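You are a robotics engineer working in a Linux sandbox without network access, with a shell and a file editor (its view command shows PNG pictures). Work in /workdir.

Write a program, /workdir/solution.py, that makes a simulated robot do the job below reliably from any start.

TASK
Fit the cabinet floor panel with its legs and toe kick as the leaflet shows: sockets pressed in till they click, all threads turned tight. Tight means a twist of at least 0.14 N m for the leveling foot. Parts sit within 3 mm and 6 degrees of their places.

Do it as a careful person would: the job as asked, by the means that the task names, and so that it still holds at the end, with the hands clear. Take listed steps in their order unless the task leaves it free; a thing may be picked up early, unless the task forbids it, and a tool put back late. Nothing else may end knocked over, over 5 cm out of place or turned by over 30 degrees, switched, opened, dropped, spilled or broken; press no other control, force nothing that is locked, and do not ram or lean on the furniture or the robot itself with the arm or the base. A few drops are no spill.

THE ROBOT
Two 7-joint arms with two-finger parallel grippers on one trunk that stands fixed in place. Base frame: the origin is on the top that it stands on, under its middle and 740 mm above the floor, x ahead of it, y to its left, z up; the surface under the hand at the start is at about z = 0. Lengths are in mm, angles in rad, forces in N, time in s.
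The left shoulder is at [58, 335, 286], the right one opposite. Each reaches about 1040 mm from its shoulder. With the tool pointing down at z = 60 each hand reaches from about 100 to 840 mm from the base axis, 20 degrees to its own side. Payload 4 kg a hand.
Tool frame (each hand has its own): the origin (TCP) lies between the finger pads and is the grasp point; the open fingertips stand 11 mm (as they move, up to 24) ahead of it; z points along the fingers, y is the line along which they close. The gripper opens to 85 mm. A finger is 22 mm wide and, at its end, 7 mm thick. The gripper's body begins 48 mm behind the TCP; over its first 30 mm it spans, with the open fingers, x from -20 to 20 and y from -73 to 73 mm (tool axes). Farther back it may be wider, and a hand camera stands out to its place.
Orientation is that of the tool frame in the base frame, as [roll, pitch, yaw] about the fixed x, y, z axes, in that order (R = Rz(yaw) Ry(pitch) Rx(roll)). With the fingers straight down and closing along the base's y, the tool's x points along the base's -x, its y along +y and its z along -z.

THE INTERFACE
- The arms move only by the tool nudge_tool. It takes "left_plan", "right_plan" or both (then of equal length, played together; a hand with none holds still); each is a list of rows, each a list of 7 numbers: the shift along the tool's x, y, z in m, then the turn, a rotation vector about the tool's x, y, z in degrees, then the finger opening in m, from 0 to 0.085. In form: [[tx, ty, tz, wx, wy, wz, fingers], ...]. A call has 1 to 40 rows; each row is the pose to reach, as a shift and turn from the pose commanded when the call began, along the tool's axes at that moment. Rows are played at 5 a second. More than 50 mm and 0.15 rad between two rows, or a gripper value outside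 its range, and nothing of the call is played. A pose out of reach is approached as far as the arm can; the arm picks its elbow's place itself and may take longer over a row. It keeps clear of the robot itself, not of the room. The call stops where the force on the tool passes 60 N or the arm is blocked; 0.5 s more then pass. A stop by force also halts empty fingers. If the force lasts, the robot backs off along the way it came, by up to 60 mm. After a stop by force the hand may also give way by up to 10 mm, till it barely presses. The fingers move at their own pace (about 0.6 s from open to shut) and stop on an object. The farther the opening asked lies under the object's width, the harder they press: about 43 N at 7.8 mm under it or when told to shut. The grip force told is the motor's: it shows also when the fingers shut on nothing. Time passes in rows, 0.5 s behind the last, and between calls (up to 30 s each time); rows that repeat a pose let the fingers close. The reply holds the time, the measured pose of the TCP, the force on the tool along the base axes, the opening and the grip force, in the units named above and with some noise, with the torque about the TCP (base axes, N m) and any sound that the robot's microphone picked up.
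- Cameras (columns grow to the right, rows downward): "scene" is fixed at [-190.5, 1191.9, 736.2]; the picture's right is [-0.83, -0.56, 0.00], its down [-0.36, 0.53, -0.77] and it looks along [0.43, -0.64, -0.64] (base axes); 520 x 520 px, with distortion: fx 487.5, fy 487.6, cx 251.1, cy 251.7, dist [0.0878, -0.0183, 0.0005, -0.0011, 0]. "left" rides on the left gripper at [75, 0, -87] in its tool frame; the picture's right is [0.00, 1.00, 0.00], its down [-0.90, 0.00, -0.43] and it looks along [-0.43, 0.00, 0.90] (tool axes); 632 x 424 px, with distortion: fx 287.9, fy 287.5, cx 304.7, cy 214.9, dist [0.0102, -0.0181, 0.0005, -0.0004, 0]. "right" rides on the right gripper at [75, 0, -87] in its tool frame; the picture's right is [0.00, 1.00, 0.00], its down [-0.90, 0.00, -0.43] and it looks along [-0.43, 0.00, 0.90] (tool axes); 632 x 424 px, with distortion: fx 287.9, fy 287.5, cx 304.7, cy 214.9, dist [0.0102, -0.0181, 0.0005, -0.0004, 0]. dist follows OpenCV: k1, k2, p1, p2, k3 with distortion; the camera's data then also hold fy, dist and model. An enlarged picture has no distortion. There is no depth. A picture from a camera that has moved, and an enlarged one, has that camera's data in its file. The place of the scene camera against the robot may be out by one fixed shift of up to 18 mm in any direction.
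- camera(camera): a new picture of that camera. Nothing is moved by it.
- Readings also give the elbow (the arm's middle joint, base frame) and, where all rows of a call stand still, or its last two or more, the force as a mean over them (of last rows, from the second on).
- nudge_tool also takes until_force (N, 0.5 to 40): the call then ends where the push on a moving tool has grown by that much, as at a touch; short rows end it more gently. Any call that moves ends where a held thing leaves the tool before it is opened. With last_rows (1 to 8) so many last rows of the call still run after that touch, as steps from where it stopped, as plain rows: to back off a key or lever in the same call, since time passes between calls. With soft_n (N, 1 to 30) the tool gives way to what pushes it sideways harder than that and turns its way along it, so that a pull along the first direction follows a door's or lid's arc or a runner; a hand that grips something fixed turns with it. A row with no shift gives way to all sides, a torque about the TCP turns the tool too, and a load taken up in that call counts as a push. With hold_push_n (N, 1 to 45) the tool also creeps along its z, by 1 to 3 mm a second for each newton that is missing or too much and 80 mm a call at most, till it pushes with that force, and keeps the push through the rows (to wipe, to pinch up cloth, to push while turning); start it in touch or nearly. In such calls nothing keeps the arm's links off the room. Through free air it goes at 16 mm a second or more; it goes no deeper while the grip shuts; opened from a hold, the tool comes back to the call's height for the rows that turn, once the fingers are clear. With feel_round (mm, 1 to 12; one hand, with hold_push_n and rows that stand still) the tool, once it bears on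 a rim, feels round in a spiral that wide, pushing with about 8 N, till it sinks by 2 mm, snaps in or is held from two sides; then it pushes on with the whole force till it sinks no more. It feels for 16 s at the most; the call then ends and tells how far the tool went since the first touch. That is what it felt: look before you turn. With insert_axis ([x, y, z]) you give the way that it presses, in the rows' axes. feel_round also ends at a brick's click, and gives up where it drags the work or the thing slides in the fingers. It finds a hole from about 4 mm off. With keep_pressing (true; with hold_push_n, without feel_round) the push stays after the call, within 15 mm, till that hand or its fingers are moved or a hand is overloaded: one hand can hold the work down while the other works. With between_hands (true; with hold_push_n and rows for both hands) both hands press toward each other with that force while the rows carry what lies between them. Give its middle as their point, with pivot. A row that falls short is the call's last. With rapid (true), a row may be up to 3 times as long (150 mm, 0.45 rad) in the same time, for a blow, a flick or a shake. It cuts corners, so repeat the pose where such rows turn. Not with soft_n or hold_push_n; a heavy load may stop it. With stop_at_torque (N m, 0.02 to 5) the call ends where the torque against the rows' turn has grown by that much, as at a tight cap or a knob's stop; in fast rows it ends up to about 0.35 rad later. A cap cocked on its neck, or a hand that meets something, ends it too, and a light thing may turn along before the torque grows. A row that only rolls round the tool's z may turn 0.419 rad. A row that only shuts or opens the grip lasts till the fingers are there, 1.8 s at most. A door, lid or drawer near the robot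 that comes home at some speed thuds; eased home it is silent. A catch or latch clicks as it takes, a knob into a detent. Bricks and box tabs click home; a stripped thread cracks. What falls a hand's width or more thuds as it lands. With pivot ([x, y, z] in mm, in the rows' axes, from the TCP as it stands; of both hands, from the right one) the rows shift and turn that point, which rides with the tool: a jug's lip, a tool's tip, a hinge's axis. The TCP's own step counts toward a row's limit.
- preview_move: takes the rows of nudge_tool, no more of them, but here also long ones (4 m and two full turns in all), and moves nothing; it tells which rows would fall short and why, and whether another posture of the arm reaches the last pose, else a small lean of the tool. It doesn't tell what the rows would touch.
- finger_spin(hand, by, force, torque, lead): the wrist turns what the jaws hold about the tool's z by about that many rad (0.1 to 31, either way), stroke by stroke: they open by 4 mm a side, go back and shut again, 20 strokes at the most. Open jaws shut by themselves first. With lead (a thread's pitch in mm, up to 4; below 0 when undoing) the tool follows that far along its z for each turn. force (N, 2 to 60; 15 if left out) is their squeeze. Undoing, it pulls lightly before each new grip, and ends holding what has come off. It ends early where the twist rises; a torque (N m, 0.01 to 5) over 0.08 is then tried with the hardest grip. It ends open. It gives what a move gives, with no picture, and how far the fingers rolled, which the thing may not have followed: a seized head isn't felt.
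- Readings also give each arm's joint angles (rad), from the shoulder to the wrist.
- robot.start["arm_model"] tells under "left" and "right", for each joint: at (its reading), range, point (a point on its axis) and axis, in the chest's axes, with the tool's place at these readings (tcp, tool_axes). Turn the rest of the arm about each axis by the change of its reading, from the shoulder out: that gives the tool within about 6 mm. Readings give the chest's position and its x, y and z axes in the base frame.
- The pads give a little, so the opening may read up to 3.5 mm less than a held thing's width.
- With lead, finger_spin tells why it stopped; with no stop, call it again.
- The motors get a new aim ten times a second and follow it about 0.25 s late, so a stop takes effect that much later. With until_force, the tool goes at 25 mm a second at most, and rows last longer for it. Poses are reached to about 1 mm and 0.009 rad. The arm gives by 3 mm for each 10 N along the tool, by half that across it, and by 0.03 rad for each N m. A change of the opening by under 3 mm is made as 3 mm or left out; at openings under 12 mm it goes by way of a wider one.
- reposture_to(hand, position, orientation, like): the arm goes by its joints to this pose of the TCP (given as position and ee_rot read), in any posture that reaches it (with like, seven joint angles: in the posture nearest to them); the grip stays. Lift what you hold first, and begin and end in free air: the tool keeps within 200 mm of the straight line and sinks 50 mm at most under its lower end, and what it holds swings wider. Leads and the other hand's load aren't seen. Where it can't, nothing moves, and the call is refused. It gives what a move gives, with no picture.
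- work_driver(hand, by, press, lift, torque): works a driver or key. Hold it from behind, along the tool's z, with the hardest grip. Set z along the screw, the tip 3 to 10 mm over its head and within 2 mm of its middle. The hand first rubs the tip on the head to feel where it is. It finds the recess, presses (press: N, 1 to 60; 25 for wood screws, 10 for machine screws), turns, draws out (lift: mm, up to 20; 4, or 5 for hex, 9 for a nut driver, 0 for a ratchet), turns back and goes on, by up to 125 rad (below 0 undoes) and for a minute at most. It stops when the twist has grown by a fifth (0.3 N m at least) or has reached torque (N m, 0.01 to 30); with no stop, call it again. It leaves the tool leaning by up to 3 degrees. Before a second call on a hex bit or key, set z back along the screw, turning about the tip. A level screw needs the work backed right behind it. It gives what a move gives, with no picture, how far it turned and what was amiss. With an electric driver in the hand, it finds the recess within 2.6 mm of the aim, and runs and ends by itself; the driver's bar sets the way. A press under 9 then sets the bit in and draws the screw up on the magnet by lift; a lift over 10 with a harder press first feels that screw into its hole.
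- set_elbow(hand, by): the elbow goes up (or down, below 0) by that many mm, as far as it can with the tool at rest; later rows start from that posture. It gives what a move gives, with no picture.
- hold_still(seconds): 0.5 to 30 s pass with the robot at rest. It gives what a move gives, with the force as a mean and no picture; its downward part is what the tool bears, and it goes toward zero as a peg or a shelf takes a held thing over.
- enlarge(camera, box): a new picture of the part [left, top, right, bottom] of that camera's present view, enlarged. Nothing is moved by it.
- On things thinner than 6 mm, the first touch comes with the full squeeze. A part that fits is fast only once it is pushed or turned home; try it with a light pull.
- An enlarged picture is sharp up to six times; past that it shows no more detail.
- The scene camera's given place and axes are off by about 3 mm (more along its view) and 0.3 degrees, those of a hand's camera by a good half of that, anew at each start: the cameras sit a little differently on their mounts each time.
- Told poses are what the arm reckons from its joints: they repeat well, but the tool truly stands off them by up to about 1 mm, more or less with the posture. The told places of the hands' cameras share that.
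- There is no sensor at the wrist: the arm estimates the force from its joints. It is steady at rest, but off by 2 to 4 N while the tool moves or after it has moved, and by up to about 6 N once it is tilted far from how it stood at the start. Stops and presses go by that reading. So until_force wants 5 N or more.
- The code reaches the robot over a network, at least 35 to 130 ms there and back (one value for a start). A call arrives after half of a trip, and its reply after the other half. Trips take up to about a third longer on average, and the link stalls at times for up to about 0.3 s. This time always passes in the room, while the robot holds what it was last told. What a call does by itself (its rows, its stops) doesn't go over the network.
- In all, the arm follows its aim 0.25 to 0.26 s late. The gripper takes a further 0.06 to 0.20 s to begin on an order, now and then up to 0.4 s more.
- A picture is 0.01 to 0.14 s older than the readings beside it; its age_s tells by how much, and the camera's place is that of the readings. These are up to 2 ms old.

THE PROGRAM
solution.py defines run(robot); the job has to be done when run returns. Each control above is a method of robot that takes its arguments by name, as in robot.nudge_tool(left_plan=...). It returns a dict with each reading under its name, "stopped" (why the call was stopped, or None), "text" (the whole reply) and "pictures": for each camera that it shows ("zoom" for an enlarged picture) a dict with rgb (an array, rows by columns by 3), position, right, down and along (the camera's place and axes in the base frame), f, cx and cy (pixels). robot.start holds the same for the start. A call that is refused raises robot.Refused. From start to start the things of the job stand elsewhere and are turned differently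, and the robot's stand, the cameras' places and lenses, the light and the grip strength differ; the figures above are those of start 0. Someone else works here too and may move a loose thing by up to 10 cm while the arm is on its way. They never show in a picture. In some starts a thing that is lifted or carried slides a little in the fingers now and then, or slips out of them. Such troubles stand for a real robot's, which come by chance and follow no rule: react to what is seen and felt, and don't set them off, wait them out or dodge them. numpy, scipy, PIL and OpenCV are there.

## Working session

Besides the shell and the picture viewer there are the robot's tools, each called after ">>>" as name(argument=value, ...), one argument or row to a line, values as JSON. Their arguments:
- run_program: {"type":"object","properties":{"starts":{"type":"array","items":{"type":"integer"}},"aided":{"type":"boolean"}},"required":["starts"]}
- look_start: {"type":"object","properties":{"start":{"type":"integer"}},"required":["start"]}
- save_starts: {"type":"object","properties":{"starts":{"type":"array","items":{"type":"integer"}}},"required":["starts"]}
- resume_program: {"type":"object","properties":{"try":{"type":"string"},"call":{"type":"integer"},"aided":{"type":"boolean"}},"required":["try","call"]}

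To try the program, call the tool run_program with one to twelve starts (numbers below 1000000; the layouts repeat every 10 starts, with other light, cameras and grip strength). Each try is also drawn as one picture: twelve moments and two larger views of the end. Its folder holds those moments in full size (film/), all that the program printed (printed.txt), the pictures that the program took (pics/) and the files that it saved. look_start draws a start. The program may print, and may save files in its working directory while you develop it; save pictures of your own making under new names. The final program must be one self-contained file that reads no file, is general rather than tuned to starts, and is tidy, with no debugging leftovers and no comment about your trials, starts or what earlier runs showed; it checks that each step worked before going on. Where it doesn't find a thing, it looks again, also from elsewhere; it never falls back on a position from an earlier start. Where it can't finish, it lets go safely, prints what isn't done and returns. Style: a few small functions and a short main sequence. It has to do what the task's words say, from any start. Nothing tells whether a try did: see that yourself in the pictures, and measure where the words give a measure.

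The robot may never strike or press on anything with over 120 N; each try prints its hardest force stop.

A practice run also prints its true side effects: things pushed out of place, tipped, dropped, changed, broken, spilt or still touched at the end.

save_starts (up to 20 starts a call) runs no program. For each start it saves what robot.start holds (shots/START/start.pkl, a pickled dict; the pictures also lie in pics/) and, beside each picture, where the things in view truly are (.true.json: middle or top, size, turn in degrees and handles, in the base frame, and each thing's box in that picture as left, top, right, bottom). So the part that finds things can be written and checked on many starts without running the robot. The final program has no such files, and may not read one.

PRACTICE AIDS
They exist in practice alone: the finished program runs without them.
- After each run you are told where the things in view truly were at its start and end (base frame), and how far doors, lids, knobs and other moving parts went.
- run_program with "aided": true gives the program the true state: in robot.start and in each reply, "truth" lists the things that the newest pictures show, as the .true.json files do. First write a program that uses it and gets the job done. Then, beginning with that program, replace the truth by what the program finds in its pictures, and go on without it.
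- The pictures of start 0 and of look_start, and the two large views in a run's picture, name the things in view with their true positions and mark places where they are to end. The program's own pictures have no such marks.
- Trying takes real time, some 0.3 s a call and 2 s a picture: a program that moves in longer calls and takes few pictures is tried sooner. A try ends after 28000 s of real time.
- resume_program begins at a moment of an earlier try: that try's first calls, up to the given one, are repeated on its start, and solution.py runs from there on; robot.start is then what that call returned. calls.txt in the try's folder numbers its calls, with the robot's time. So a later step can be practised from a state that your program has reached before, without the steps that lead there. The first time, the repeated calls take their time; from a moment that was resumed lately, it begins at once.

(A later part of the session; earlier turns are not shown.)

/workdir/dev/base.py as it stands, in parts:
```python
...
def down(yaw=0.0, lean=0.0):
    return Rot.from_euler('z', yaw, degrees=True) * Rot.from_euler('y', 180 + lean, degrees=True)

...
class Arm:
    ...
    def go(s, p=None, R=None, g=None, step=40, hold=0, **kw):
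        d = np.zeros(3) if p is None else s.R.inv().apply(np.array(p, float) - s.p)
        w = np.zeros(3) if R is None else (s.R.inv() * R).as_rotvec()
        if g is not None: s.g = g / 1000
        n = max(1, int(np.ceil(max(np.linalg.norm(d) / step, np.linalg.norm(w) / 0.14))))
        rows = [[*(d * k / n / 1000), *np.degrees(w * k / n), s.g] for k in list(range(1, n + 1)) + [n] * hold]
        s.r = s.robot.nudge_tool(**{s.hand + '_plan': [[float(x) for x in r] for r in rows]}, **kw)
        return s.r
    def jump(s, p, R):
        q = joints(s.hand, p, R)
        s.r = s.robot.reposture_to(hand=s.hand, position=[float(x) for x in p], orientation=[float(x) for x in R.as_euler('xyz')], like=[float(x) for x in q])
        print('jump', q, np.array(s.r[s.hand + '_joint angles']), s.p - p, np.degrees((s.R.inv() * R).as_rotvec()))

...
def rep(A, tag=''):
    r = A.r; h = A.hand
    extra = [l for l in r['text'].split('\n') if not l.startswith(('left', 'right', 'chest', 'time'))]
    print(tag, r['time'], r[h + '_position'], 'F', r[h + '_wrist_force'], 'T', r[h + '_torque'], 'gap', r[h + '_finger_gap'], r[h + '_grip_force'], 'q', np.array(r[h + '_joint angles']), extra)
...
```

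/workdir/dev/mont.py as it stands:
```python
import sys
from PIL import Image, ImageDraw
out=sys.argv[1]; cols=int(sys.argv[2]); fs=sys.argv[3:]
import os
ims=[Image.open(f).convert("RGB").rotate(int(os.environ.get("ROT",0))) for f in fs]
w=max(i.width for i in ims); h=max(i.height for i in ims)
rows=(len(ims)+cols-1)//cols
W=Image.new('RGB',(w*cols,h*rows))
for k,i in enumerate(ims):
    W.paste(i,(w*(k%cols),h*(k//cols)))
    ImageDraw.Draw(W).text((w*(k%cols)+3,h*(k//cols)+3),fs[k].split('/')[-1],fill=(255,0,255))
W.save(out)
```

>>> resume_program(
  try="007_start3",
  call=83,
  aided=true,
)

```text
start 3: the program ran to its end; ended at 170 s after 14 calls; force stops 0; side effects: plinth kick is still touched; picture: runs/017_start3/film.png
truly, at the start (base frame, mm): cabinet floor panel middle [364.0, -22.0, 10.0], turned -89.0 degrees; cabinet leg middle [453.0, -227.0, 47.0], turned 119.0 degrees; cabinet leg middle [371.0, -223.0, 47.0], turned -89.0 degrees; cabinet leg middle [541.0, -335.0, 47.0], turned -61.0 degrees; toe kick middle [350.0, 199.0, 52.0], turned 0.0 degrees; leg socket middle [280.0, 283.0, 21.0], turned 103.0 degrees; leg socket middle [387.0, 312.0, 21.0], turned -177.0 degrees; leveling foot middle [268.0, -271.0, 16.0], turned -94.0 degrees; leg socket middle [168.0, 335.0, 21.0], turned -147.0 degrees; leveling foot middle [314.0, -348.0, 16.0], turned 84.0 degrees; leg socket middle [572.0, 312.0, 21.0], turned -94.0 degrees; leveling foot middle [390.0, -349.0, 16.0], turned -103.0 degrees; leaflet middle [604.0, -30.0, 133.0], turned -90.0 degrees; bumper tin middle [425.0, 485.0, 10.0], turned -90.0 degrees; wax carton middle [357.0, 485.0, 9.0], turned -88.0 degrees; pin carton middle [290.0, 485.0, 10.0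], turned -94.0 degrees
truly, at the end (base frame, mm): cabinet floor panel middle [363.0, -21.0, 10.0], turned -89.0 degrees; cabinet leg middle [300.0, -128.0, 72.0], turned 120.0 degrees; cabinet leg middle [295.0, 82.0, 72.0], turned -89.0 degrees; cabinet leg middle [541.0, -335.0, 47.0], turned -61.0 degrees; toe kick middle [285.0, -21.0, 173.0], turned -88.0 degrees; leg socket middle [300.0, -128.0, 29.0], turned 103.0 degrees; leveling foot middle [156.0, 10.0, 16.0], turned -127.0 degrees; leg socket middle [295.0, 82.0, 29.0], turned -177.0 degrees; leveling foot middle [268.0, -271.0, 16.0], turned -94.0 degrees; leg socket middle [168.0, 335.0, 21.0], turned -147.0 degrees; leveling foot middle [314.0, -348.0, 16.0], turned 84.0 degrees; leg socket middle [572.0, 312.0, 21.0], turned -94.0 degrees; leveling foot middle [390.0, -349.0, 16.0], turned -103.0 degrees; teal box back wall middle [252.0, 700.0, 2.0], turned to -0.0 degrees (shut 90.0, open 0.0); teal box right back ear middle [251.0, 579.0, 2.0], turned to 0.0 degrees (shut 90.0, open 0.0); teal box lid middle [358.0, 700.0, 2.0], turned to 0.0 degrees (shut 90.0, open 0.0)
truly, parts that move: teal box back wall turns from 90 (shut) to 0 (open) degrees: -0 at the start, -0 to -0 on the way, -0 at the end; teal box right back ear turns from 90 (shut) to 0 (open) degrees: 0 at the start, 0 to 0 on the way, 0 at the end; teal box lid turns from 90 (shut) to 0 (open) degrees: 0 at the start, 0 to 0 on the way, 0 at the end
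nel [363.0, -21.0, 10.0] [300.0, 240.0, 19.0] -89.0 0 [0.0, 19.0]
    cabinet leg [300.0, -128.0, 72.0] [32.0, 32.0, 93.0] 120.0 0 [25.0, 118.0]
    cabinet leg [295.0, 82.0, 72.0] [32.0, 32.0, 93.0] -89.0 0 [25.0, 118.0]
    cabinet leg [541.0, -335.0, 47.0] [32.0, 32.0, 93.0] -61.0 0 [0.0, 93.0]
    toe kick [350.0, 199.0, 52.0] [300.0, 60.0, 92.0] 0.0 0 [6.0, 98.0]
 164.2 [350.5, 175.6, 78.6] F [1.2, -0.3, 0.8] T [-0.06, 0.03, 0.06] gap 40.0 0.1 q [ 1.05  0.86  0.01  1.28 -0.01  0.99  2.1 ] []
closed 165.4 [350.4, 175.2, 78.4] F [0.1, -0.6, -0.3] T [-0.04, -0.13, 0.07] gap 12.1 42.0 q [ 1.06  0.86  0.01  1.28 -0.01  0.99  2.1 ] []
    cabinet floor panel [363.0, -21.0, 10.0] [300.0, 240.0, 19.0] -89.0 0 [0.0, 19.0]
    cabinet leg [300.0, -128.0, 72.0] [32.0, 32.0, 93.0] 120.0 0 [25.0, 118.0]
    cabinet leg [295.0, 82.0, 72.0] [32.0, 32.0, 93.0] -89.0 0 [25.0, 118.0]
    cabinet leg [541.0, -335.0, 47.0] [32.0, 32.0, 93.0] -61.0 0 [0.0, 93.0]
    toe kick [350.0, 200.0, 52.0] [300.0, 60.0, 92.0] 0.0 0 [6.0, 98.0]
lifted 166.8 [349.6, 175.1, 200.1] F [1.0, -1.4, -2.5] T [0.28, 0.24, -0.06] gap 12.1 42.5 q [ 1.05  0.73  0.01  1.13 -0.01  1.29  2.09] []
    cabinet floor panel [363.0, -21.0, 10.0] [300.0, 240.0, 19.0] -89.0 0 [0.0, 19.0]
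    cabinet leg [300.0, -128.0, 72.0] [32.0, 32.0, 93.0] 120.0 0 [25.0, 118.0]
    cabinet leg [295.0, 82.0, 72.0] [32.0, 32.0, 93.0] -89.0 0 [25.0, 118.0]
    cabinet leg [541.0, -335.0, 47.0] [32.0, 32.0, 93.0] -61.0 0 [0.0, 93.0]
    toe kick [349.0, 199.0, 174.0] [300.0, 60.0, 92.0] 0.0 0 [128.0, 220.0]
over 169.9 [260.9, -22.2, 199.4] F [0.5, -1.4, -1.3] T [0.23, 0.02, -0.03] gap 12.1 42.0 q [ 1.27  0.27  0.36  1.94 -0.12  0.95  0.74] []
    cabinet floor panel [363.0, -21.0, 10.0] [300.0, 240.0, 19.0] -89.0 0 [0.0, 19.0]
    cabinet leg [300.0, -128.0, 72.0] [32.0, 32.0, 93.0] 120.0 0 [25.0, 118.0]
    cabinet leg [295.0, 82.0, 72.0] [32.0, 32.0, 93.0] -89.0 0 [25.0, 118.0]
    cabinet leg [541.0, -335.0, 47.0] [32.0, 32.0, 93.0] -61.0 0 [0.0, 93.0]
    toe kick [285.0, -21.0, 173.0] [300.0, 60.0, 92.0] -88.0 0 [126.0, 220.0]
    cabinet floor panel [363.0, -21.0, 10.0] [300.0, 240.0, 19.0] -89.0 0 [0.0, 19.0]
    cabinet leg [300.0, -128.0, 72.0] [32.0, 32.0, 93.0] 120.0 0 [25.0, 118.0]
    cabinet leg [295.0, 82.0, 72.0] [32.0, 32.0, 93.0] -89.0 0 [25.0, 118.0]
    cabinet leg [541.0, -335.0, 47.0] [32.0, 32.0, 93.0] -61.0 0 [0.0, 93.0]
    toe kick [285.0, -21.0, 173.0] [300.0, 60.0, 92.0] -88.0 0 [126.0, 220.0]
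```

```bash
cd /workdir && ls runs/017_start3/pics; python dev/mont.py m.png 3 runs/017_start3/pics/0[89]*.png
```

```text
104_right.json
104_right.png
108_scene.json
108_scene.png
111_right.json
111_right.png
114_right.json
114_right.png
116_right.json
116_right.png
118_right.json
118_right.png
119_scene.json
119_scene.pngTraceback (most recent call last):
  File "/workdir/dev/mont.py", line 5, in <module>
    ims=[Image.open(f).convert("RGB").rotate(int(os.environ.get("ROT",0))) for f in fs]
         ~~~~~~~~~~^^^
    fp = builtins.open(filename, "rb")
FileNotFoundError: [Errno 2] No such file or directory: 'runs/017_start3/pics/0[89]*.png'
```

View /workdir/m.png

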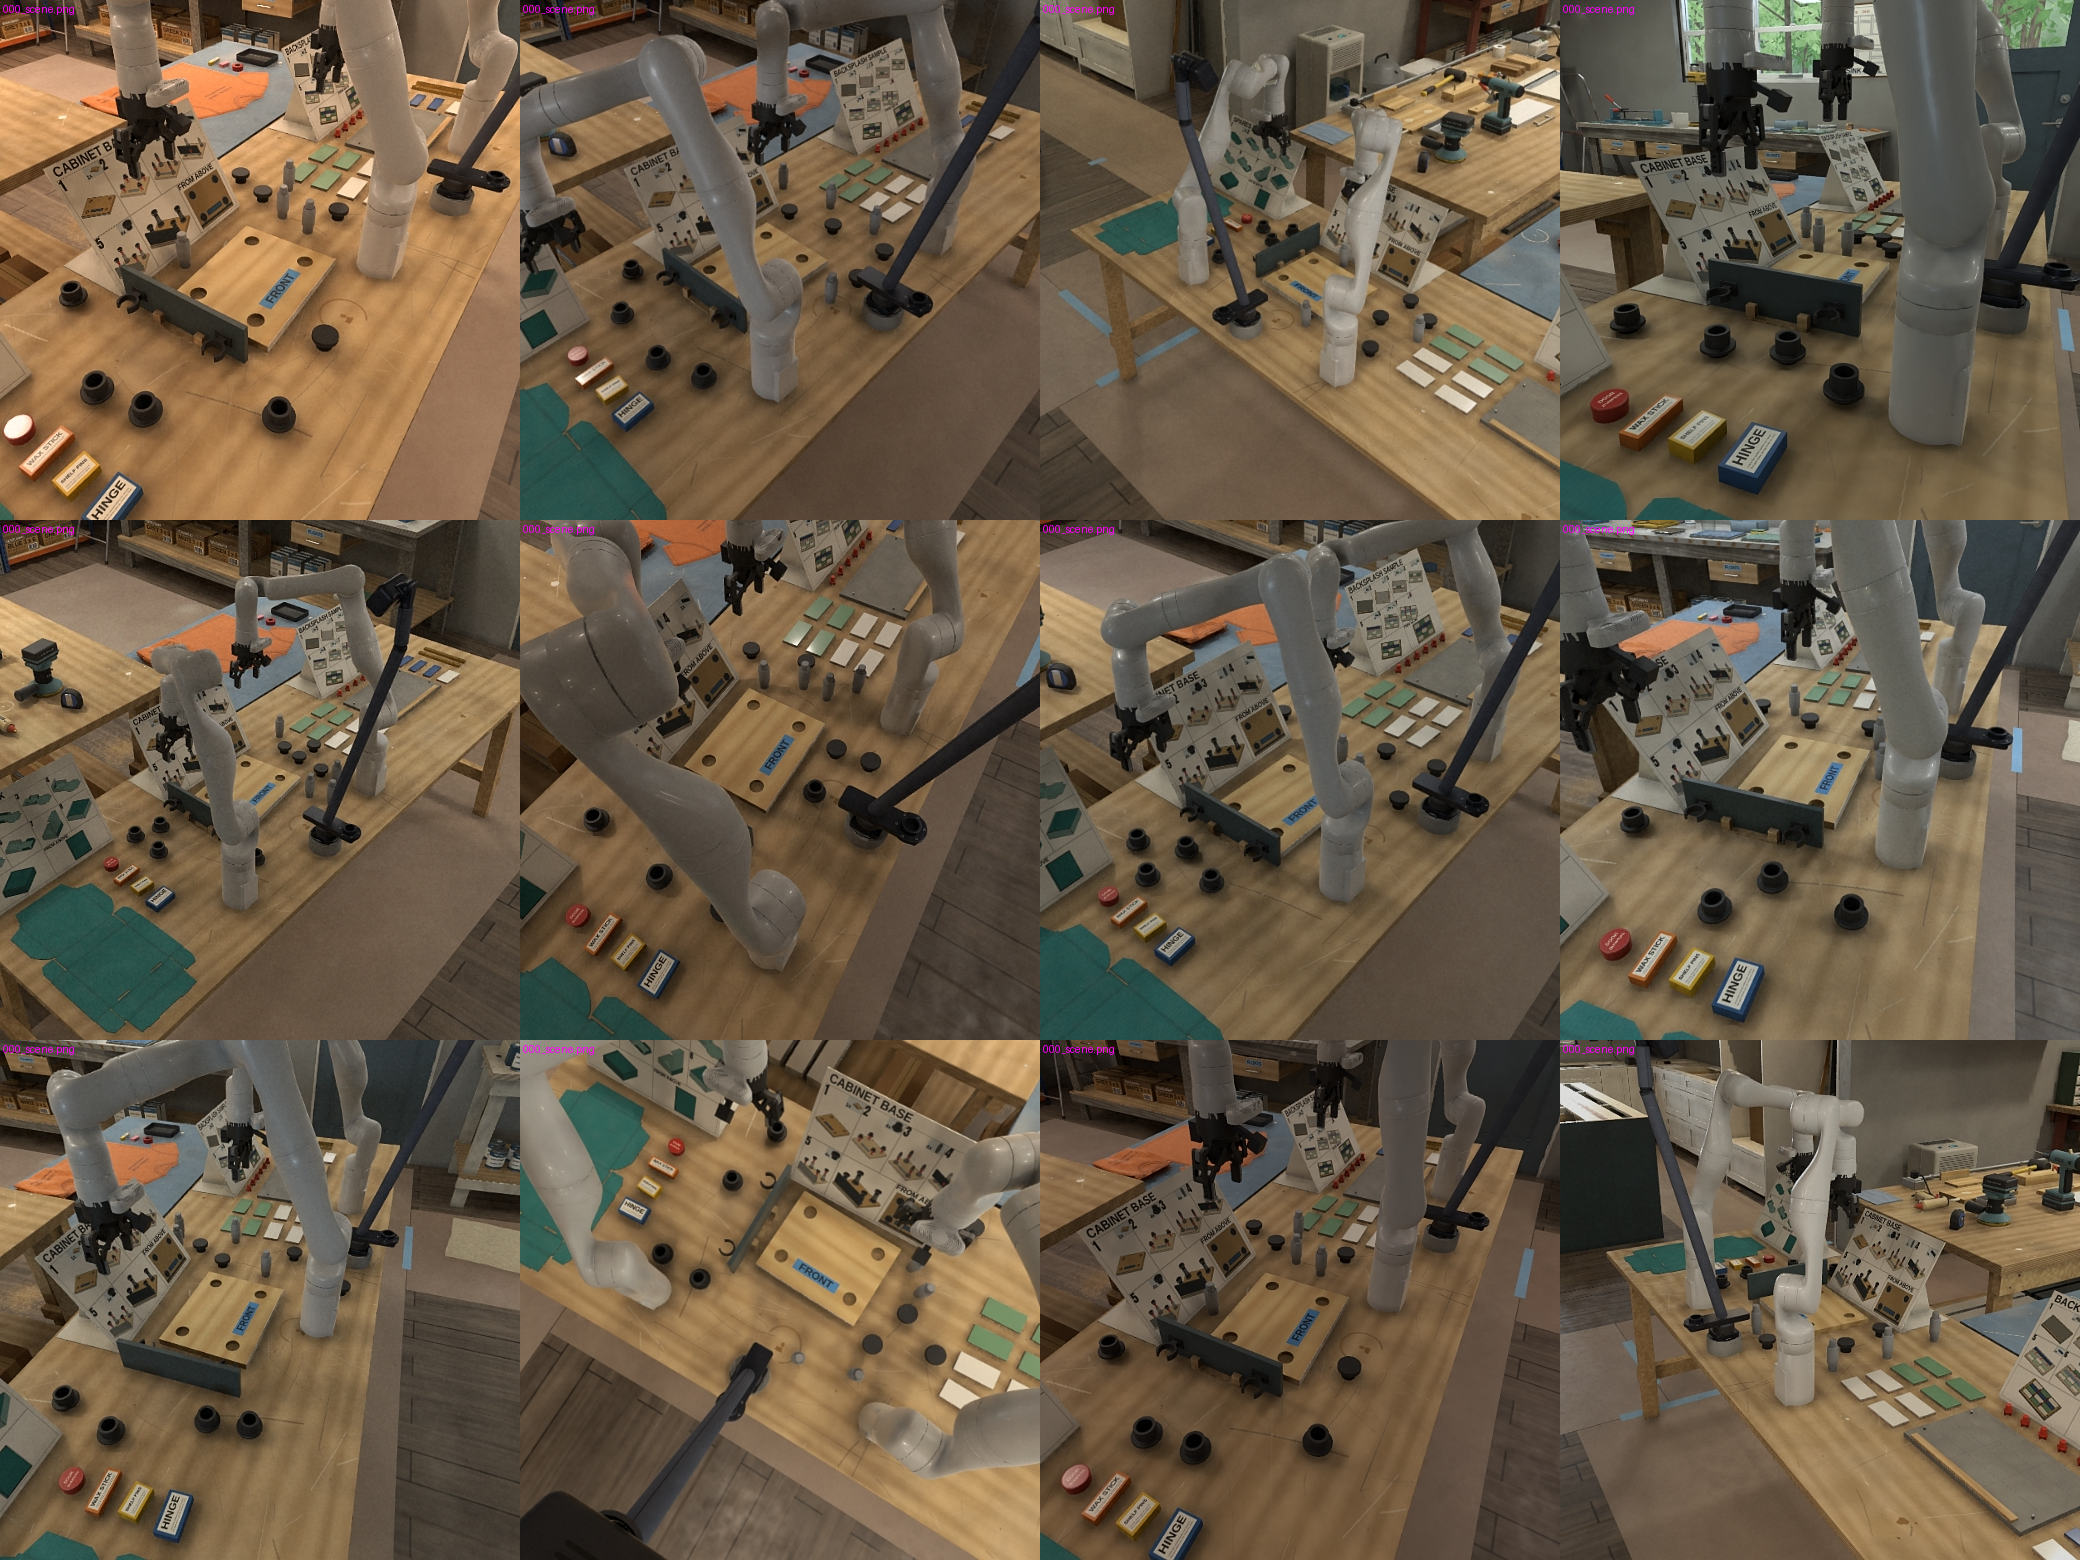

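```bash
cd /workdir && python dev/mont.py m.png 3 runs/017_start3/pics/11*.png
```

```text
(no output)
```

View /workdir/m.png

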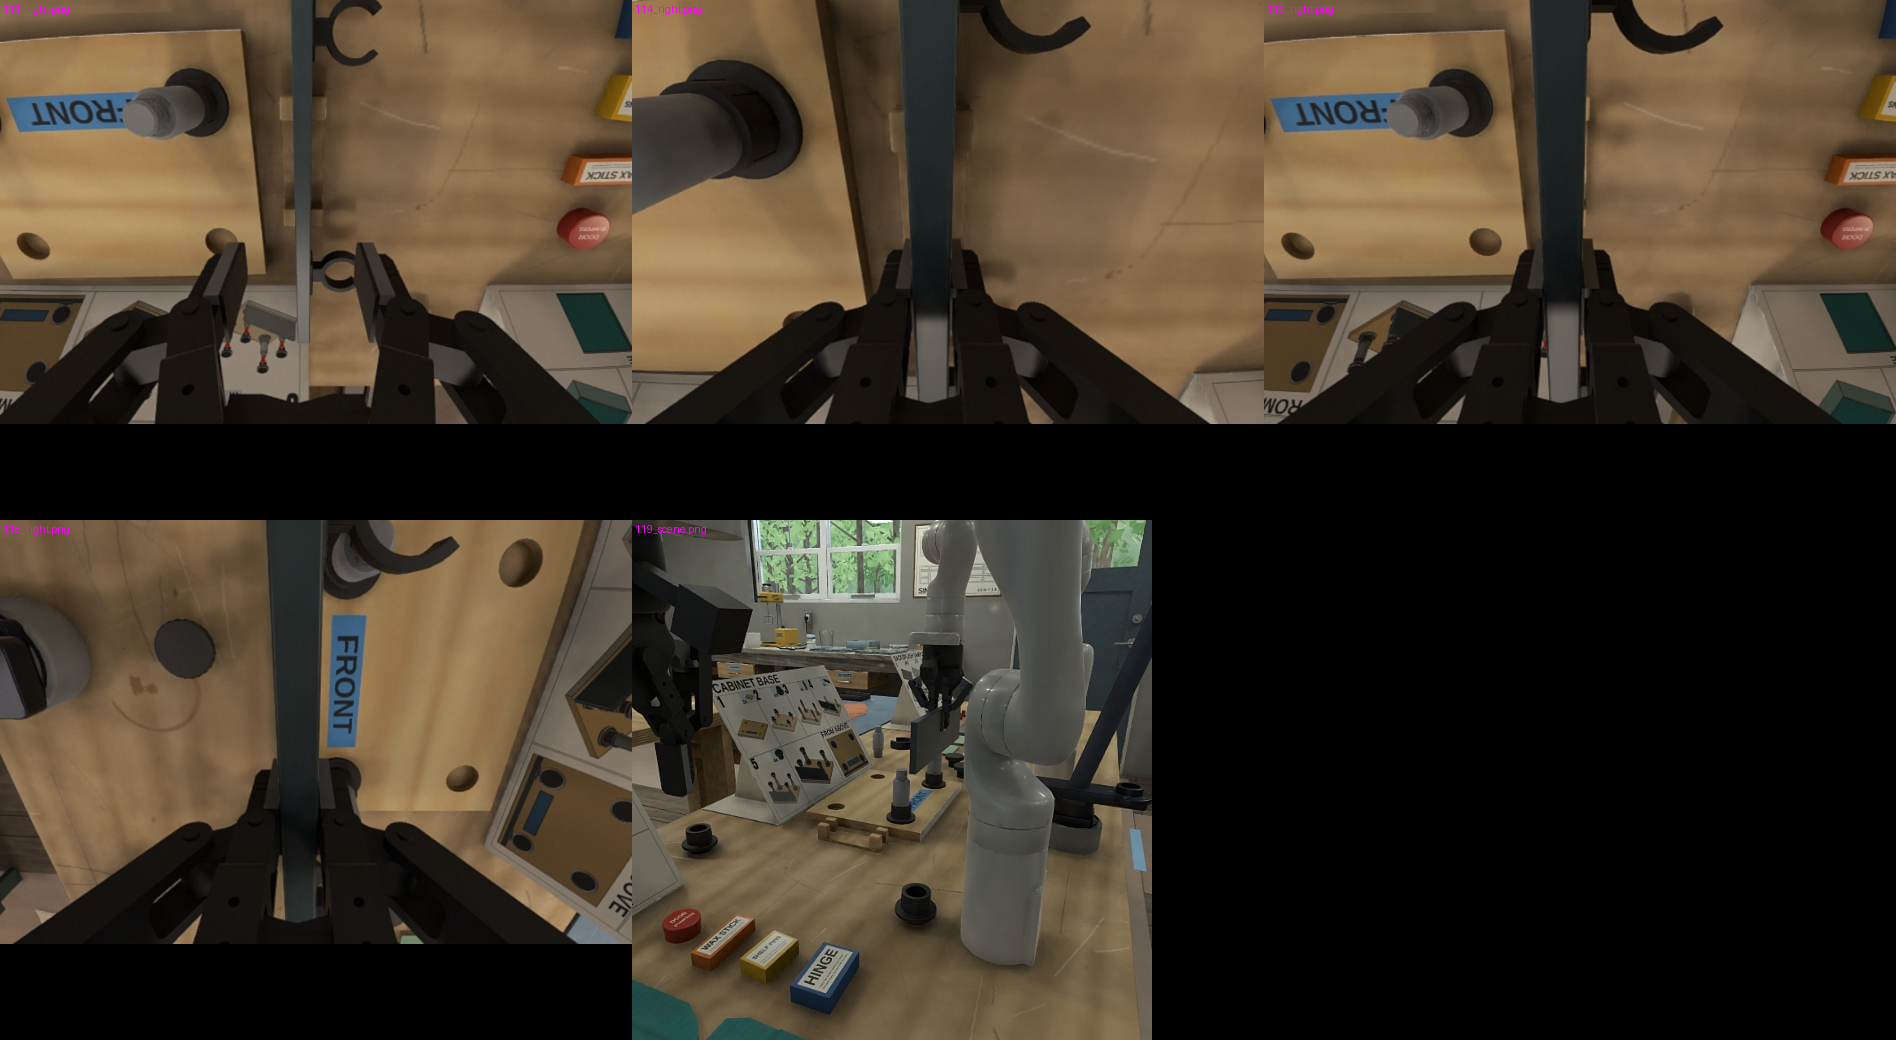

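```bash
cd /workdir && tail -3 runs/017_start3/calls.txt; cat dev/base.py > solution.py; cat >> solution.py <<'E'
def tr(robot, cam, names=('toe kick','cabinet floor panel','cabinet leg')):
    r = robot.camera(camera=cam)
    for t in r['truth']:
        if t['name'] in names and t['centre'][0]<400: print('   ', t['name'], t['centre'], t['size'], t['yaw'], t['tilt'], t['foot_top_z'])
    return r
def run(robot):
    A = Arm(robot, 'right')
    A.g = 0
    for off, dy in (([0,0],0), ([2,0],0), ([0,2.5],0), ([-3,0],0), ([0,0],1.5)):
        print('== off', off, dy)
        p = np.array([259.5+off[0], -24+off[1], 170])
        A.go(p, down(-89+dy)); rep(A,'over')
        A.go(p+[0,0,-85], step=3, until_force=10); rep(A,'down')
        tr(robot,'scene')
        A.go(A.p*[1,1,0]+[0,0,170], step=15); rep(A,'up')
        tr(robot,'scene')
E
```

```text
95 169.9 s nudge_tool
96 169.9 s camera
97 170.0 s camera
```

>>> resume_program(
  try="017_start3",
  call=97,
  aided=true,
)

```text
start 3: the program ran to its end; ended at 216 s after 25 calls; force stops 0; side effects: plinth kick is still touched; picture: runs/018_start3/film.png
truly, at the start (base frame, mm): cabinet floor panel middle [364.0, -22.0, 10.0], turned -89.0 degrees; cabinet leg middle [453.0, -227.0, 47.0], turned 119.0 degrees; cabinet leg middle [371.0, -223.0, 47.0], turned -89.0 degrees; cabinet leg middle [541.0, -335.0, 47.0], turned -61.0 degrees; toe kick middle [350.0, 199.0, 52.0], turned 0.0 degrees; leg socket middle [280.0, 283.0, 21.0], turned 103.0 degrees; leg socket middle [387.0, 312.0, 21.0], turned -177.0 degrees; leveling foot middle [268.0, -271.0, 16.0], turned -94.0 degrees; leg socket middle [168.0, 335.0, 21.0], turned -147.0 degrees; leveling foot middle [314.0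, -348.0, 16.0], turned 84.0 degrees; leg socket middle [572.0, 312.0, 21.0], turned -94.0 degrees; leveling foot middle [390.0, -349.0, 16.0], turned -103.0 degrees; leaflet middle [604.0, -30.0, 133.0], turned -90.0 degrees; bumper tin middle [425.0, 485.0, 10.0], turned -90.0 degrees; wax carton middle [357.0, 485.0, 9.0], turned -88.0 degrees; pin carton middle [290.0, 485.0, 10.0], turned -94.0 degrees
truly, at the end (base frame, mm): cabinet floor panel middle [363.0, -21.0, 10.0], turned -89.0 degrees; cabinet leg middle [300.0, -128.0, 72.0], turned 115.0 degrees; cabinet leg middle [295.0, 82.0, 72.0], turned -86.0 degrees; cabinet leg middle [541.0, -335.0, 47.0], turned -61.0 degrees; toe kick middle [283.0, -23.0, 144.0], turned -88.0 degrees; leg socket middle [300.0, -128.0, 29.0], turned 103.0 degrees; leveling foot middle [156.0, 10.0, 16.0], turned -127.0 degrees; leg socket middle [295.0, 82.0, 29.0], turned -177.0 degrees; leveling foot middle [268.0, -271.0, 16.0], turned -94.0 degrees; leg socket middle [168.0, 335.0, 21.0], turned -147.0 degrees; leveling foot middle [314.0, -348.0, 16.0], turned 84.0 degrees; leg socket middle [572.0, 312.0, 21.0], turned -94.0 degrees; leveling foot middle [390.0, -349.0, 16.0], turned -103.0 degrees; teal box back wall middle [252.0, 700.0, 2.0], turned to -0.0 degrees (shut 90.0, open 0.0); teal box right back ear middle [251.0, 579.0, 2.0], turned to 0.0 degrees (shut 90.0, open 0.0); teal box lid middle [358.0, 700.0, 2.0], turned to 0.0 degrees (shut 90.0, open 0.0)
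truly, parts that move: teal box back wall turns from 90 (shut) to 0 (open) degrees: -0 at the start, -0 to -0 on the way, -0 at the end; teal box right back ear turns from 90 (shut) to 0 (open) degrees: 0 at the start, 0 to 0 on the way, 0 at the end; teal box lid turns from 90 (shut) to 0 (open) degrees: 0 at the start, 0 to 0 on the way, 0 at the end
  2.09 -0.23  0.61  0.84] ["stopped in row 29 (right hand): the force on the tool changed by as much as was asked; the commanded pose now lies on the row's line, as far along as the tool got"]
    cabinet floor panel [363.0, -21.0, 10.0] [300.0, 240.0, 19.0] -89.0 0 [0.0, 19.0]
    cabinet leg [299.0, -128.0, 72.0] [32.0, 32.0, 93.0] 116.0 0 [25.0, 118.0]
    cabinet leg [294.0, 82.0, 72.0] [32.0, 32.0, 93.0] -87.0 0 [25.0, 118.0]
    cabinet leg [202.0, -213.0, 47.0] [32.0, 32.0, 93.0] -81.0 0 [0.0, 93.0]
    toe kick [282.0, -23.0, 65.0] [300.0, 60.0, 92.0] -89.0 0 [19.0, 111.0]
up 206.6 [256.6, -23.7, 170.3] F [-0.8, 0.3, 0.4] T [0.07, 0.0, 0.08] gap 12.1 41.5 q [ 1.24  0.31  0.32  2.   -0.14  0.85  0.74] []
    cabinet floor panel [363.0, -21.0, 10.0] [300.0, 240.0, 19.0] -89.0 0 [0.0, 19.0]
    cabinet leg [300.0, -128.0, 72.0] [32.0, 32.0, 93.0] 116.0 0 [25.0, 118.0]
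    cabinet leg [295.0, 82.0, 72.0] [32.0, 32.0, 93.0] -87.0 0 [25.0, 118.0]
    cabinet leg [202.0, -213.0, 47.0] [32.0, 32.0, 93.0] -81.0 0 [0.0, 93.0]
    toe kick [281.0, -23.0, 144.0] [300.0, 60.0, 92.0] -89.0 0 [97.0, 190.0]
== off [0, 0] 1.5
over 207.4 [259.9, -23.8, 169.5] F [-0.6, 1.4, -1.6] T [-0.25, -0.03, -0.05] gap 12.1 41.8 q [ 1.24  0.32  0.32  1.98 -0.12  0.86  0.75] []
down 214.0 [259.1, -24.3, 91.4] F [0.1, 0.1, 0.1] T [0.05, 0.0, -0.1] gap 12.1 41.2 q [ 1.2   0.47  0.28  2.09 -0.21  0.61  0.83] ["stopped in row 29 (right hand): the force on the tool changed by as much as was asked; the commanded pose now lies on the row's line, as far along as the tool got"]
    cabinet floor panel [363.0, -21.0, 10.0] [300.0, 240.0, 19.0] -89.0 0 [0.0, 19.0]
    cabinet leg [300.0, -128.0, 72.0] [32.0, 32.0, 93.0] 115.0 0 [25.0, 118.0]
    cabinet leg [294.0, 82.0, 72.0] [32.0, 32.0, 93.0] -86.0 0 [25.0, 118.0]
    cabinet leg [202.0, -213.0, 47.0] [32.0, 32.0, 93.0] -81.0 0 [0.0, 93.0]
    toe kick [283.0, -23.0, 65.0] [300.0, 60.0, 92.0] -88.0 0 [19.0, 111.0]
up 215.8 [258.8, -24.0, 170.0] F [0.0, 0.5, -1.4] T [-0.15, -0.03, -0.12] gap 12.1 41.8 q [ 1.24  0.31  0.31  1.99 -0.12  0.86  0.75] []
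    cabinet floor panel [363.0, -21.0, 10.0] [300.0, 240.0, 19.0] -89.0 0 [0.0, 19.0]
    cabinet leg [300.0, -128.0, 72.0] [32.0, 32.0, 93.0] 115.0 0 [25.0, 118.0]
    cabinet leg [295.0, 82.0, 72.0] [32.0, 32.0, 93.0] -86.0 0 [25.0, 118.0]
    cabinet leg [202.0, -213.0, 47.0] [32.0, 32.0, 93.0] -81.0 0 [0.0, 93.0]
    toe kick [283.0, -23.0, 144.0] [300.0, 60.0, 92.0] -88.0 0 [98.0, 190.0]
```

```bash
cd /workdir && grep -v "202.0\|panel" runs/018_start3/printed.txt | cut -c1-190
```

```text
== off [0, 0] 0
over 170.8 [259.5, -24.1, 169.7] F [0.9, -0.9, -2.1] T [0.2, 0.13, 0.07] gap 12.1 42.1 q [ 1.29  0.32  0.39  1.99 -0.15  0.86  0.76] []
down 177.4 [259.7, -24.4, 91.5] F [1.5, -0.4, -0.5] T [0.1, 0.21, 0.0] gap 12.1 41.8 q [ 1.22  0.47  0.3   2.09 -0.24  0.61  0.83] ["stopped in row 29 (right hand): the force on the tool cha
    cabinet leg [300.0, -129.0, 72.0] [32.0, 32.0, 93.0] 120.0 0 [25.0, 118.0]
    cabinet leg [295.0, 82.0, 72.0] [32.0, 32.0, 93.0] -89.0 0 [25.0, 118.0]
    toe kick [284.0, -23.0, 65.0] [300.0, 60.0, 92.0] -89.0 0 [19.0, 111.0]
up 179.2 [260.6, -24.2, 170.5] F [0.9, -2.6, -3.1] T [0.38, 0.13, -0.04] gap 12.1 41.8 q [ 1.26  0.32  0.35  1.98 -0.14  0.86  0.74] []
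    cabinet leg [300.0, -128.0, 72.0] [32.0, 32.0, 93.0] 119.0 0 [25.0, 118.0]
    cabinet leg [295.0, 82.0, 72.0] [32.0, 32.0, 93.0] -90.0 0 [25.0, 118.0]
    toe kick [285.0, -24.0, 144.0] [300.0, 60.0, 92.0] -89.0 0 [98.0, 190.0]
== off [2, 0] 0
over 180.1 [260.7, -24.6, 169.1] F [1.1, -0.2, -1.7] T [0.02, 0.1, -0.06] gap 12.1 42.0 q [ 1.26  0.32  0.34  1.99 -0.14  0.86  0.75] []
down 186.5 [260.8, -23.6, 91.7] F [-0.5, -2.2, -0.6] T [0.24, 0.08, -0.1] gap 12.1 41.8 q [ 1.21  0.47  0.3   2.08 -0.23  0.61  0.83] ["stopped in row 29 (right hand): the force on the tool 
    cabinet leg [300.0, -128.0, 72.0] [32.0, 32.0, 93.0] 119.0 0 [25.0, 118.0]
    cabinet leg [296.0, 83.0, 72.0] [32.0, 32.0, 93.0] -88.0 3 [25.0, 120.0]
    toe kick [285.0, -23.0, 65.0] [300.0, 60.0, 92.0] -89.0 0 [19.0, 111.0]
up 188.3 [261.1, -23.2, 170.1] F [0.2, 0.4, -1.0] T [0.04, 0.06, -0.01] gap 12.1 41.8 q [ 1.25  0.32  0.34  1.98 -0.13  0.86  0.74] []
    cabinet leg [300.0, -128.0, 72.0] [32.0, 32.0, 93.0] 119.0 0 [25.0, 118.0]
    cabinet leg [295.0, 82.0, 72.0] [32.0, 32.0, 93.0] -87.0 0 [25.0, 118.0]
    toe kick [285.0, -22.0, 144.0] [300.0, 60.0, 92.0] -89.0 0 [98.0, 190.0]
== off [0, 2.5] 0
over 189.2 [260.3, -21.6, 170.0] F [0.0, -1.0, -2.1] T [0.17, 0.03, -0.07] gap 12.1 41.8 q [ 1.25  0.32  0.33  1.98 -0.14  0.86  0.75] []
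down 195.6 [259.1, -22.9, 91.4] F [0.9, -1.1, -1.9] T [0.03, 0.07, -0.01] gap 12.1 42.0 q [ 1.21  0.47  0.29  2.09 -0.23  0.61  0.83] ["stopped in row 29 (right hand): the force on the tool 
    cabinet leg [300.0, -127.0, 72.0] [32.0, 32.0, 93.0] 121.0 2 [25.0, 119.0]
    cabinet leg [295.0, 83.0, 72.0] [32.0, 32.0, 93.0] -87.0 0 [25.0, 118.0]
    toe kick [283.0, -22.0, 65.0] [300.0, 60.0, 92.0] -89.0 0 [19.0, 111.0]
up 197.4 [260.1, -22.4, 170.3] F [0.8, -0.6, -1.5] T [-0.04, 0.27, -0.01] gap 12.1 41.2 q [ 1.25  0.32  0.33  1.98 -0.13  0.86  0.74] []
    cabinet leg [300.0, -128.0, 72.0] [32.0, 32.0, 93.0] 119.0 0 [25.0, 118.0]
    cabinet leg [295.0, 82.0, 72.0] [32.0, 32.0, 93.0] -89.0 0 [25.0, 118.0]
    toe kick [284.0, -22.0, 144.0] [300.0, 60.0, 92.0] -89.0 0 [98.0, 190.0]
== off [-3, 0] 0
over 198.2 [255.3, -23.6, 169.3] F [0.2, 1.6, -0.7] T [-0.19, 0.15, 0.0] gap 12.1 41.5 q [ 1.26  0.31  0.33  1.99 -0.13  0.86  0.73] []
down 204.8 [257.5, -24.0, 91.3] F [1.2, -1.2, -2.9] T [0.36, -0.11, -0.17] gap 12.1 41.5 q [ 1.2   0.47  0.28  2.09 -0.23  0.61  0.84] ["stopped in row 29 (right hand): the force on the tool
    cabinet leg [299.0, -128.0, 72.0] [32.0, 32.0, 93.0] 116.0 0 [25.0, 118.0]
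    cabinet leg [294.0, 82.0, 72.0] [32.0, 32.0, 93.0] -87.0 0 [25.0, 118.0]
    toe kick [282.0, -23.0, 65.0] [300.0, 60.0, 92.0] -89.0 0 [19.0, 111.0]
up 206.6 [256.6, -23.7, 170.3] F [-0.8, 0.3, 0.4] T [0.07, 0.0, 0.08] gap 12.1 41.5 q [ 1.24  0.31  0.32  2.   -0.14  0.85  0.74] []
    cabinet leg [300.0, -128.0, 72.0] [32.0, 32.0, 93.0] 116.0 0 [25.0, 118.0]
    cabinet leg [295.0, 82.0, 72.0] [32.0, 32.0, 93.0] -87.0 0 [25.0, 118.0]
    toe kick [281.0, -23.0, 144.0] [300.0, 60.0, 92.0] -89.0 0 [97.0, 190.0]
== off [0, 0] 1.5
over 207.4 [259.9, -23.8, 169.5] F [-0.6, 1.4, -1.6] T [-0.25, -0.03, -0.05] gap 12.1 41.8 q [ 1.24  0.32  0.32  1.98 -0.12  0.86  0.75] []
down 214.0 [259.1, -24.3, 91.4] F [0.1, 0.1, 0.1] T [0.05, 0.0, -0.1] gap 12.1 41.2 q [ 1.2   0.47  0.28  2.09 -0.21  0.61  0.83] ["stopped in row 29 (right hand): the force on the tool chan
    cabinet leg [300.0, -128.0, 72.0] [32.0, 32.0, 93.0] 115.0 0 [25.0, 118.0]
    cabinet leg [294.0, 82.0, 72.0] [32.0, 32.0, 93.0] -86.0 0 [25.0, 118.0]
    toe kick [283.0, -23.0, 65.0] [300.0, 60.0, 92.0] -88.0 0 [19.0, 111.0]
up 215.8 [258.8, -24.0, 170.0] F [0.0, 0.5, -1.4] T [-0.15, -0.03, -0.12] gap 12.1 41.8 q [ 1.24  0.31  0.31  1.99 -0.12  0.86  0.75] []
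    cabinet leg [300.0, -128.0, 72.0] [32.0, 32.0, 93.0] 115.0 0 [25.0, 118.0]
    cabinet leg [295.0, 82.0, 72.0] [32.0, 32.0, 93.0] -86.0 0 [25.0, 118.0]
    toe kick [283.0, -23.0, 144.0] [300.0, 60.0, 92.0] -88.0 0 [98.0, 190.0]
```

```bash
cd /workdir && cat dev/base.py > solution.py; cat >> solution.py <<'E'
def twist(A, deg, n, pre=0, hold=0, **kw):
    rows = [[0, 0, 0, 0, 0, deg * k / n, A.g] for k in [0]*pre + list(range(1, n + 1)) + [n] * hold]
    A.r = A.robot.nudge_tool(**{A.hand + '_plan': rows}, **kw)
def run(robot):
    A = Arm(robot, 'right')
    h = np.array([300, -128, 160])
    def tr():
        r = robot.camera(camera='scene')
        o = {t['name']: t for t in r['truth'] if np.linalg.norm(np.array(t['centre'][:2]) - h[:2]) < 20}
        f, l = o.get('leveling foot'), o.get('cabinet leg')
        if not (f and l):
            r = robot.camera(camera='right')
            o.update({t['name']: t for t in r['truth'] if np.linalg.norm(np.array(t['centre'][:2]) - h[:2]) < 20})
            f, l = o.get('leveling foot'), o.get('cabinet leg')
        print('     foot', f and (f['centre'], f['foot_top_z'], f['yaw'], f['tilt']), 'leg', l and l['yaw'], 'rel', f and l and (f['yaw'] - l['yaw']) % 360)
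    rep(A); tr()
    A.go(g=66); A.go([300.4,-127.9,185]); 
    az = np.degrees(np.arctan2(-128+330, 300-60))
    y0 = az + 180 + 80
    A.jump([300.4,-127.9,200], down(y0))
    A.go([300.4,-127.9,172], down(y0), g=26); rep(A)
    A.go([300.4,-127.9,150], step=2, until_force=6); rep(A,'touch'); tr()
    for k in range(11):
        twist(A, 160, 8, pre=1, hold_push_n=15 if k<9 else 45); rep(A,'turn'); tr()
        z = A.p[2]
        up = abs(A.r['right_wrist_force'][2])/2.5+5
        rows = [[0,0,-up/1000,0,0,0,A.g]]*2+[[0,0,-up/1000,0,0,-160*k/8,A.g] for k in range(1,9)]
        A.r = robot.nudge_tool(right_plan=rows); rep(A,'back')
        A.go([300.4,-127.9,z], down(y0))
    tr()
E
```

```text
(no output)
```

>>> resume_program(
  try="009_start3",
  call=99,
  aided=true,
)

```text
start 3: the program ran to its end; ended at 283 s after 52 calls; force stops 0; side effects: plinth foot3 is still touched; picture: runs/019_start3/film.png
truly, at the start (base frame, mm): cabinet floor panel middle [364.0, -22.0, 10.0], turned -89.0 degrees; cabinet leg middle [453.0, -227.0, 47.0], turned 119.0 degrees; cabinet leg middle [371.0, -223.0, 47.0], turned -89.0 degrees; cabinet leg middle [541.0, -335.0, 47.0], turned -61.0 degrees; toe kick middle [350.0, 199.0, 52.0], turned 0.0 degrees; leg socket middle [280.0, 283.0, 21.0], turned 103.0 degrees; leg socket middle [387.0, 312.0, 21.0], turned -177.0 degrees; leveling foot middle [268.0, -271.0, 16.0], turned -94.0 degrees; leg socket middle [168.0, 335.0, 21.0], turned -147.0 degrees; leveling foot middle [314.0, -348.0, 16.0], turned 84.0 degrees; leg socket middle [572.0, 312.0, 21.0], turned -94.0 degrees; leveling foot middle [390.0, -349.0, 16.0], turned -103.0 degrees; leaflet middle [604.0, -30.0, 133.0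], turned -90.0 degrees; bumper tin middle [425.0, 485.0, 10.0], turned -90.0 degrees; wax carton middle [357.0, 485.0, 9.0], turned -88.0 degrees; pin carton middle [290.0, 485.0, 10.0], turned -94.0 degrees
truly, at the end (base frame, mm): cabinet floor panel middle [363.0, -21.0, 10.0], turned -89.0 degrees; cabinet leg middle [300.0, -127.0, 72.0], turned 171.0 degrees; cabinet leg middle [296.0, 82.0, 72.0], turned -89.0 degrees; cabinet leg middle [541.0, -335.0, 47.0], turned -61.0 degrees; cabinet leg middle [202.0, -213.0, 47.0], turned -81.0 degrees; toe kick middle [350.0, 199.0, 52.0], turned 0.0 degrees; leg socket middle [300.0, -128.0, 29.0], turned 103.0 degrees; leveling foot middle [156.0, 10.0, 16.0], turned -127.0 degrees; leg socket middle [295.0, 82.0, 29.0], turned -177.0 degrees; leveling foot middle [268.0, -271.0, 16.0], turned -94.0 degrees; leg socket middle [168.0, 335.0, 21.0], turned -147.0 degrees; leveling foot middle [314.0, -348.0, 16.0], turned 84.0 degrees; leg socket middle [572.0, 312.0, 21.0], turned -94.0 degrees; leveling foot middle [300.0, -127.0, 115.0], turned -54.0 degrees; leaflet middle [604.0, -30.0, 133.0], turned -90.0 degrees; wall tile middle [295.0, -483.0, 5.0], turned -88.0 degrees
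, -0.01] gap 26.4 0.0 q [-0.22  1.03 -1.78  2.1   1.01  1.46  0.19] []
turn 230.6 [300.4, -126.8, 159.8] F [-3.5, -1.1, 16.0] T [0.21, -0.02, -0.1] gap 26.7 0.8 q [-0.09  0.41 -1.02  2.12  0.47  0.86 -1.9 ] []
     foot ([301.0, -127.0, 120.0], [104.0, 136.0], 18.0, 0) leg 110.0 rel 268.0
back 233.8 [300.1, -127.7, 166.1] F [1.8, 1.4, -0.3] T [-0.08, 0.29, 0.06] gap 26.4 0.0 q [-0.18  1.15 -1.87  2.11  1.06  1.6   0.1 ] []
turn 239.5 [300.1, -127.0, 158.3] F [-0.6, -0.6, 14.4] T [-0.17, 0.53, -0.02] gap 26.7 0.8 q [-0.18  0.5  -1.18  2.12  0.59  0.91 -2.05] []
     foot ([301.0, -128.0, 119.0], [102.0, 135.0], -142.0, 0) leg 108.0 rel 110.0
back 242.8 [300.6, -128.3, 163.5] F [-1.3, 0.6, 1.5] T [-0.08, -0.04, -0.05] gap 26.4 0.1 q [-0.18  1.15 -1.86  2.11  1.06  1.59  0.1 ] []
turn 248.5 [300.1, -127.1, 156.6] F [-1.2, -0.1, 15.3] T [-0.28, 0.28, 0.09] gap 26.7 1.3 q [-0.17  0.5  -1.17  2.12  0.59  0.9  -2.06] []
     foot ([300.0, -127.0, 117.0], [101.0, 133.0], 58.0, 0) leg 105.0 rel 313.0
back 251.8 [300.1, -128.1, 162.0] F [-0.1, -0.5, 0.4] T [0.1, 0.05, 0.1] gap 26.4 0.0 q [-0.19  1.15 -1.86  2.12  1.07  1.58  0.1 ] []
turn 257.5 [300.0, -127.0, 155.3] F [-1.4, 0.3, 15.5] T [-0.33, 0.3, -0.03] gap 26.7 1.3 q [-0.16  0.5  -1.16  2.12  0.6   0.9  -2.05] []
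     foot ([300.0, -127.0, 116.0], [99.0, 132.0], -102.0, 0) leg 102.0 rel 156.0
back 260.8 [300.6, -127.7, 161.9] F [1.2, -1.9, 1.4] T [0.34, 0.22, -0.1] gap 26.4 0.0 q [-0.17  1.18 -1.88  2.12  1.08  1.61  0.08] []
turn 266.5 [301.3, -124.3, 154.6] F [-1.6, -2.5, 46.9] T [-0.32, 0.48, -0.03] gap 24.8 6.0 q [-0.17  0.55 -1.22  2.12  0.66  0.94 -2.11] []
     foot ([300.0, -127.0, 115.0], [99.0, 131.0], 98.0, 0) leg -36.0 rel 134.0
back 267.7 [300.0, -128.0, 161.8] F [2.1, -3.0, -1.0] T [0.57, 0.2, -0.08] gap 26.0 0.1 q [-0.23  0.58 -1.31  2.11  0.69  0.99 -2.02] ['stopped in row 3 (right hand): the held thing left the tool; the commanded pose is now the measured one']
turn 277.0 [301.0, -125.8, 154.5] F [-3.4, -5.3, 44.6] T [-0.24, 0.5, 0.12] gap 25.1 6.4 q [-0.15  0.51 -1.17  2.12  0.61  0.91 -2.05] []
     foot ([300.0, -127.0, 115.0], [99.0, 131.0], -56.0, 0) leg 169.0 rel 135.0
back 278.1 [301.0, -128.1, 161.0] F [-1.3, -0.6, 0.3] T [0.11, -0.07, -0.06] gap 26.0 0.0 q [-0.22  0.55 -1.26  2.12  0.65  0.96 -1.97] ['stopped in row 3 (right hand): the held thing left the tool; the commanded pose is now the measured one']
     foot ([300.0, -127.0, 115.0], [99.0, 131.0], -54.0, 0) leg 171.0 rel 135.0
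```

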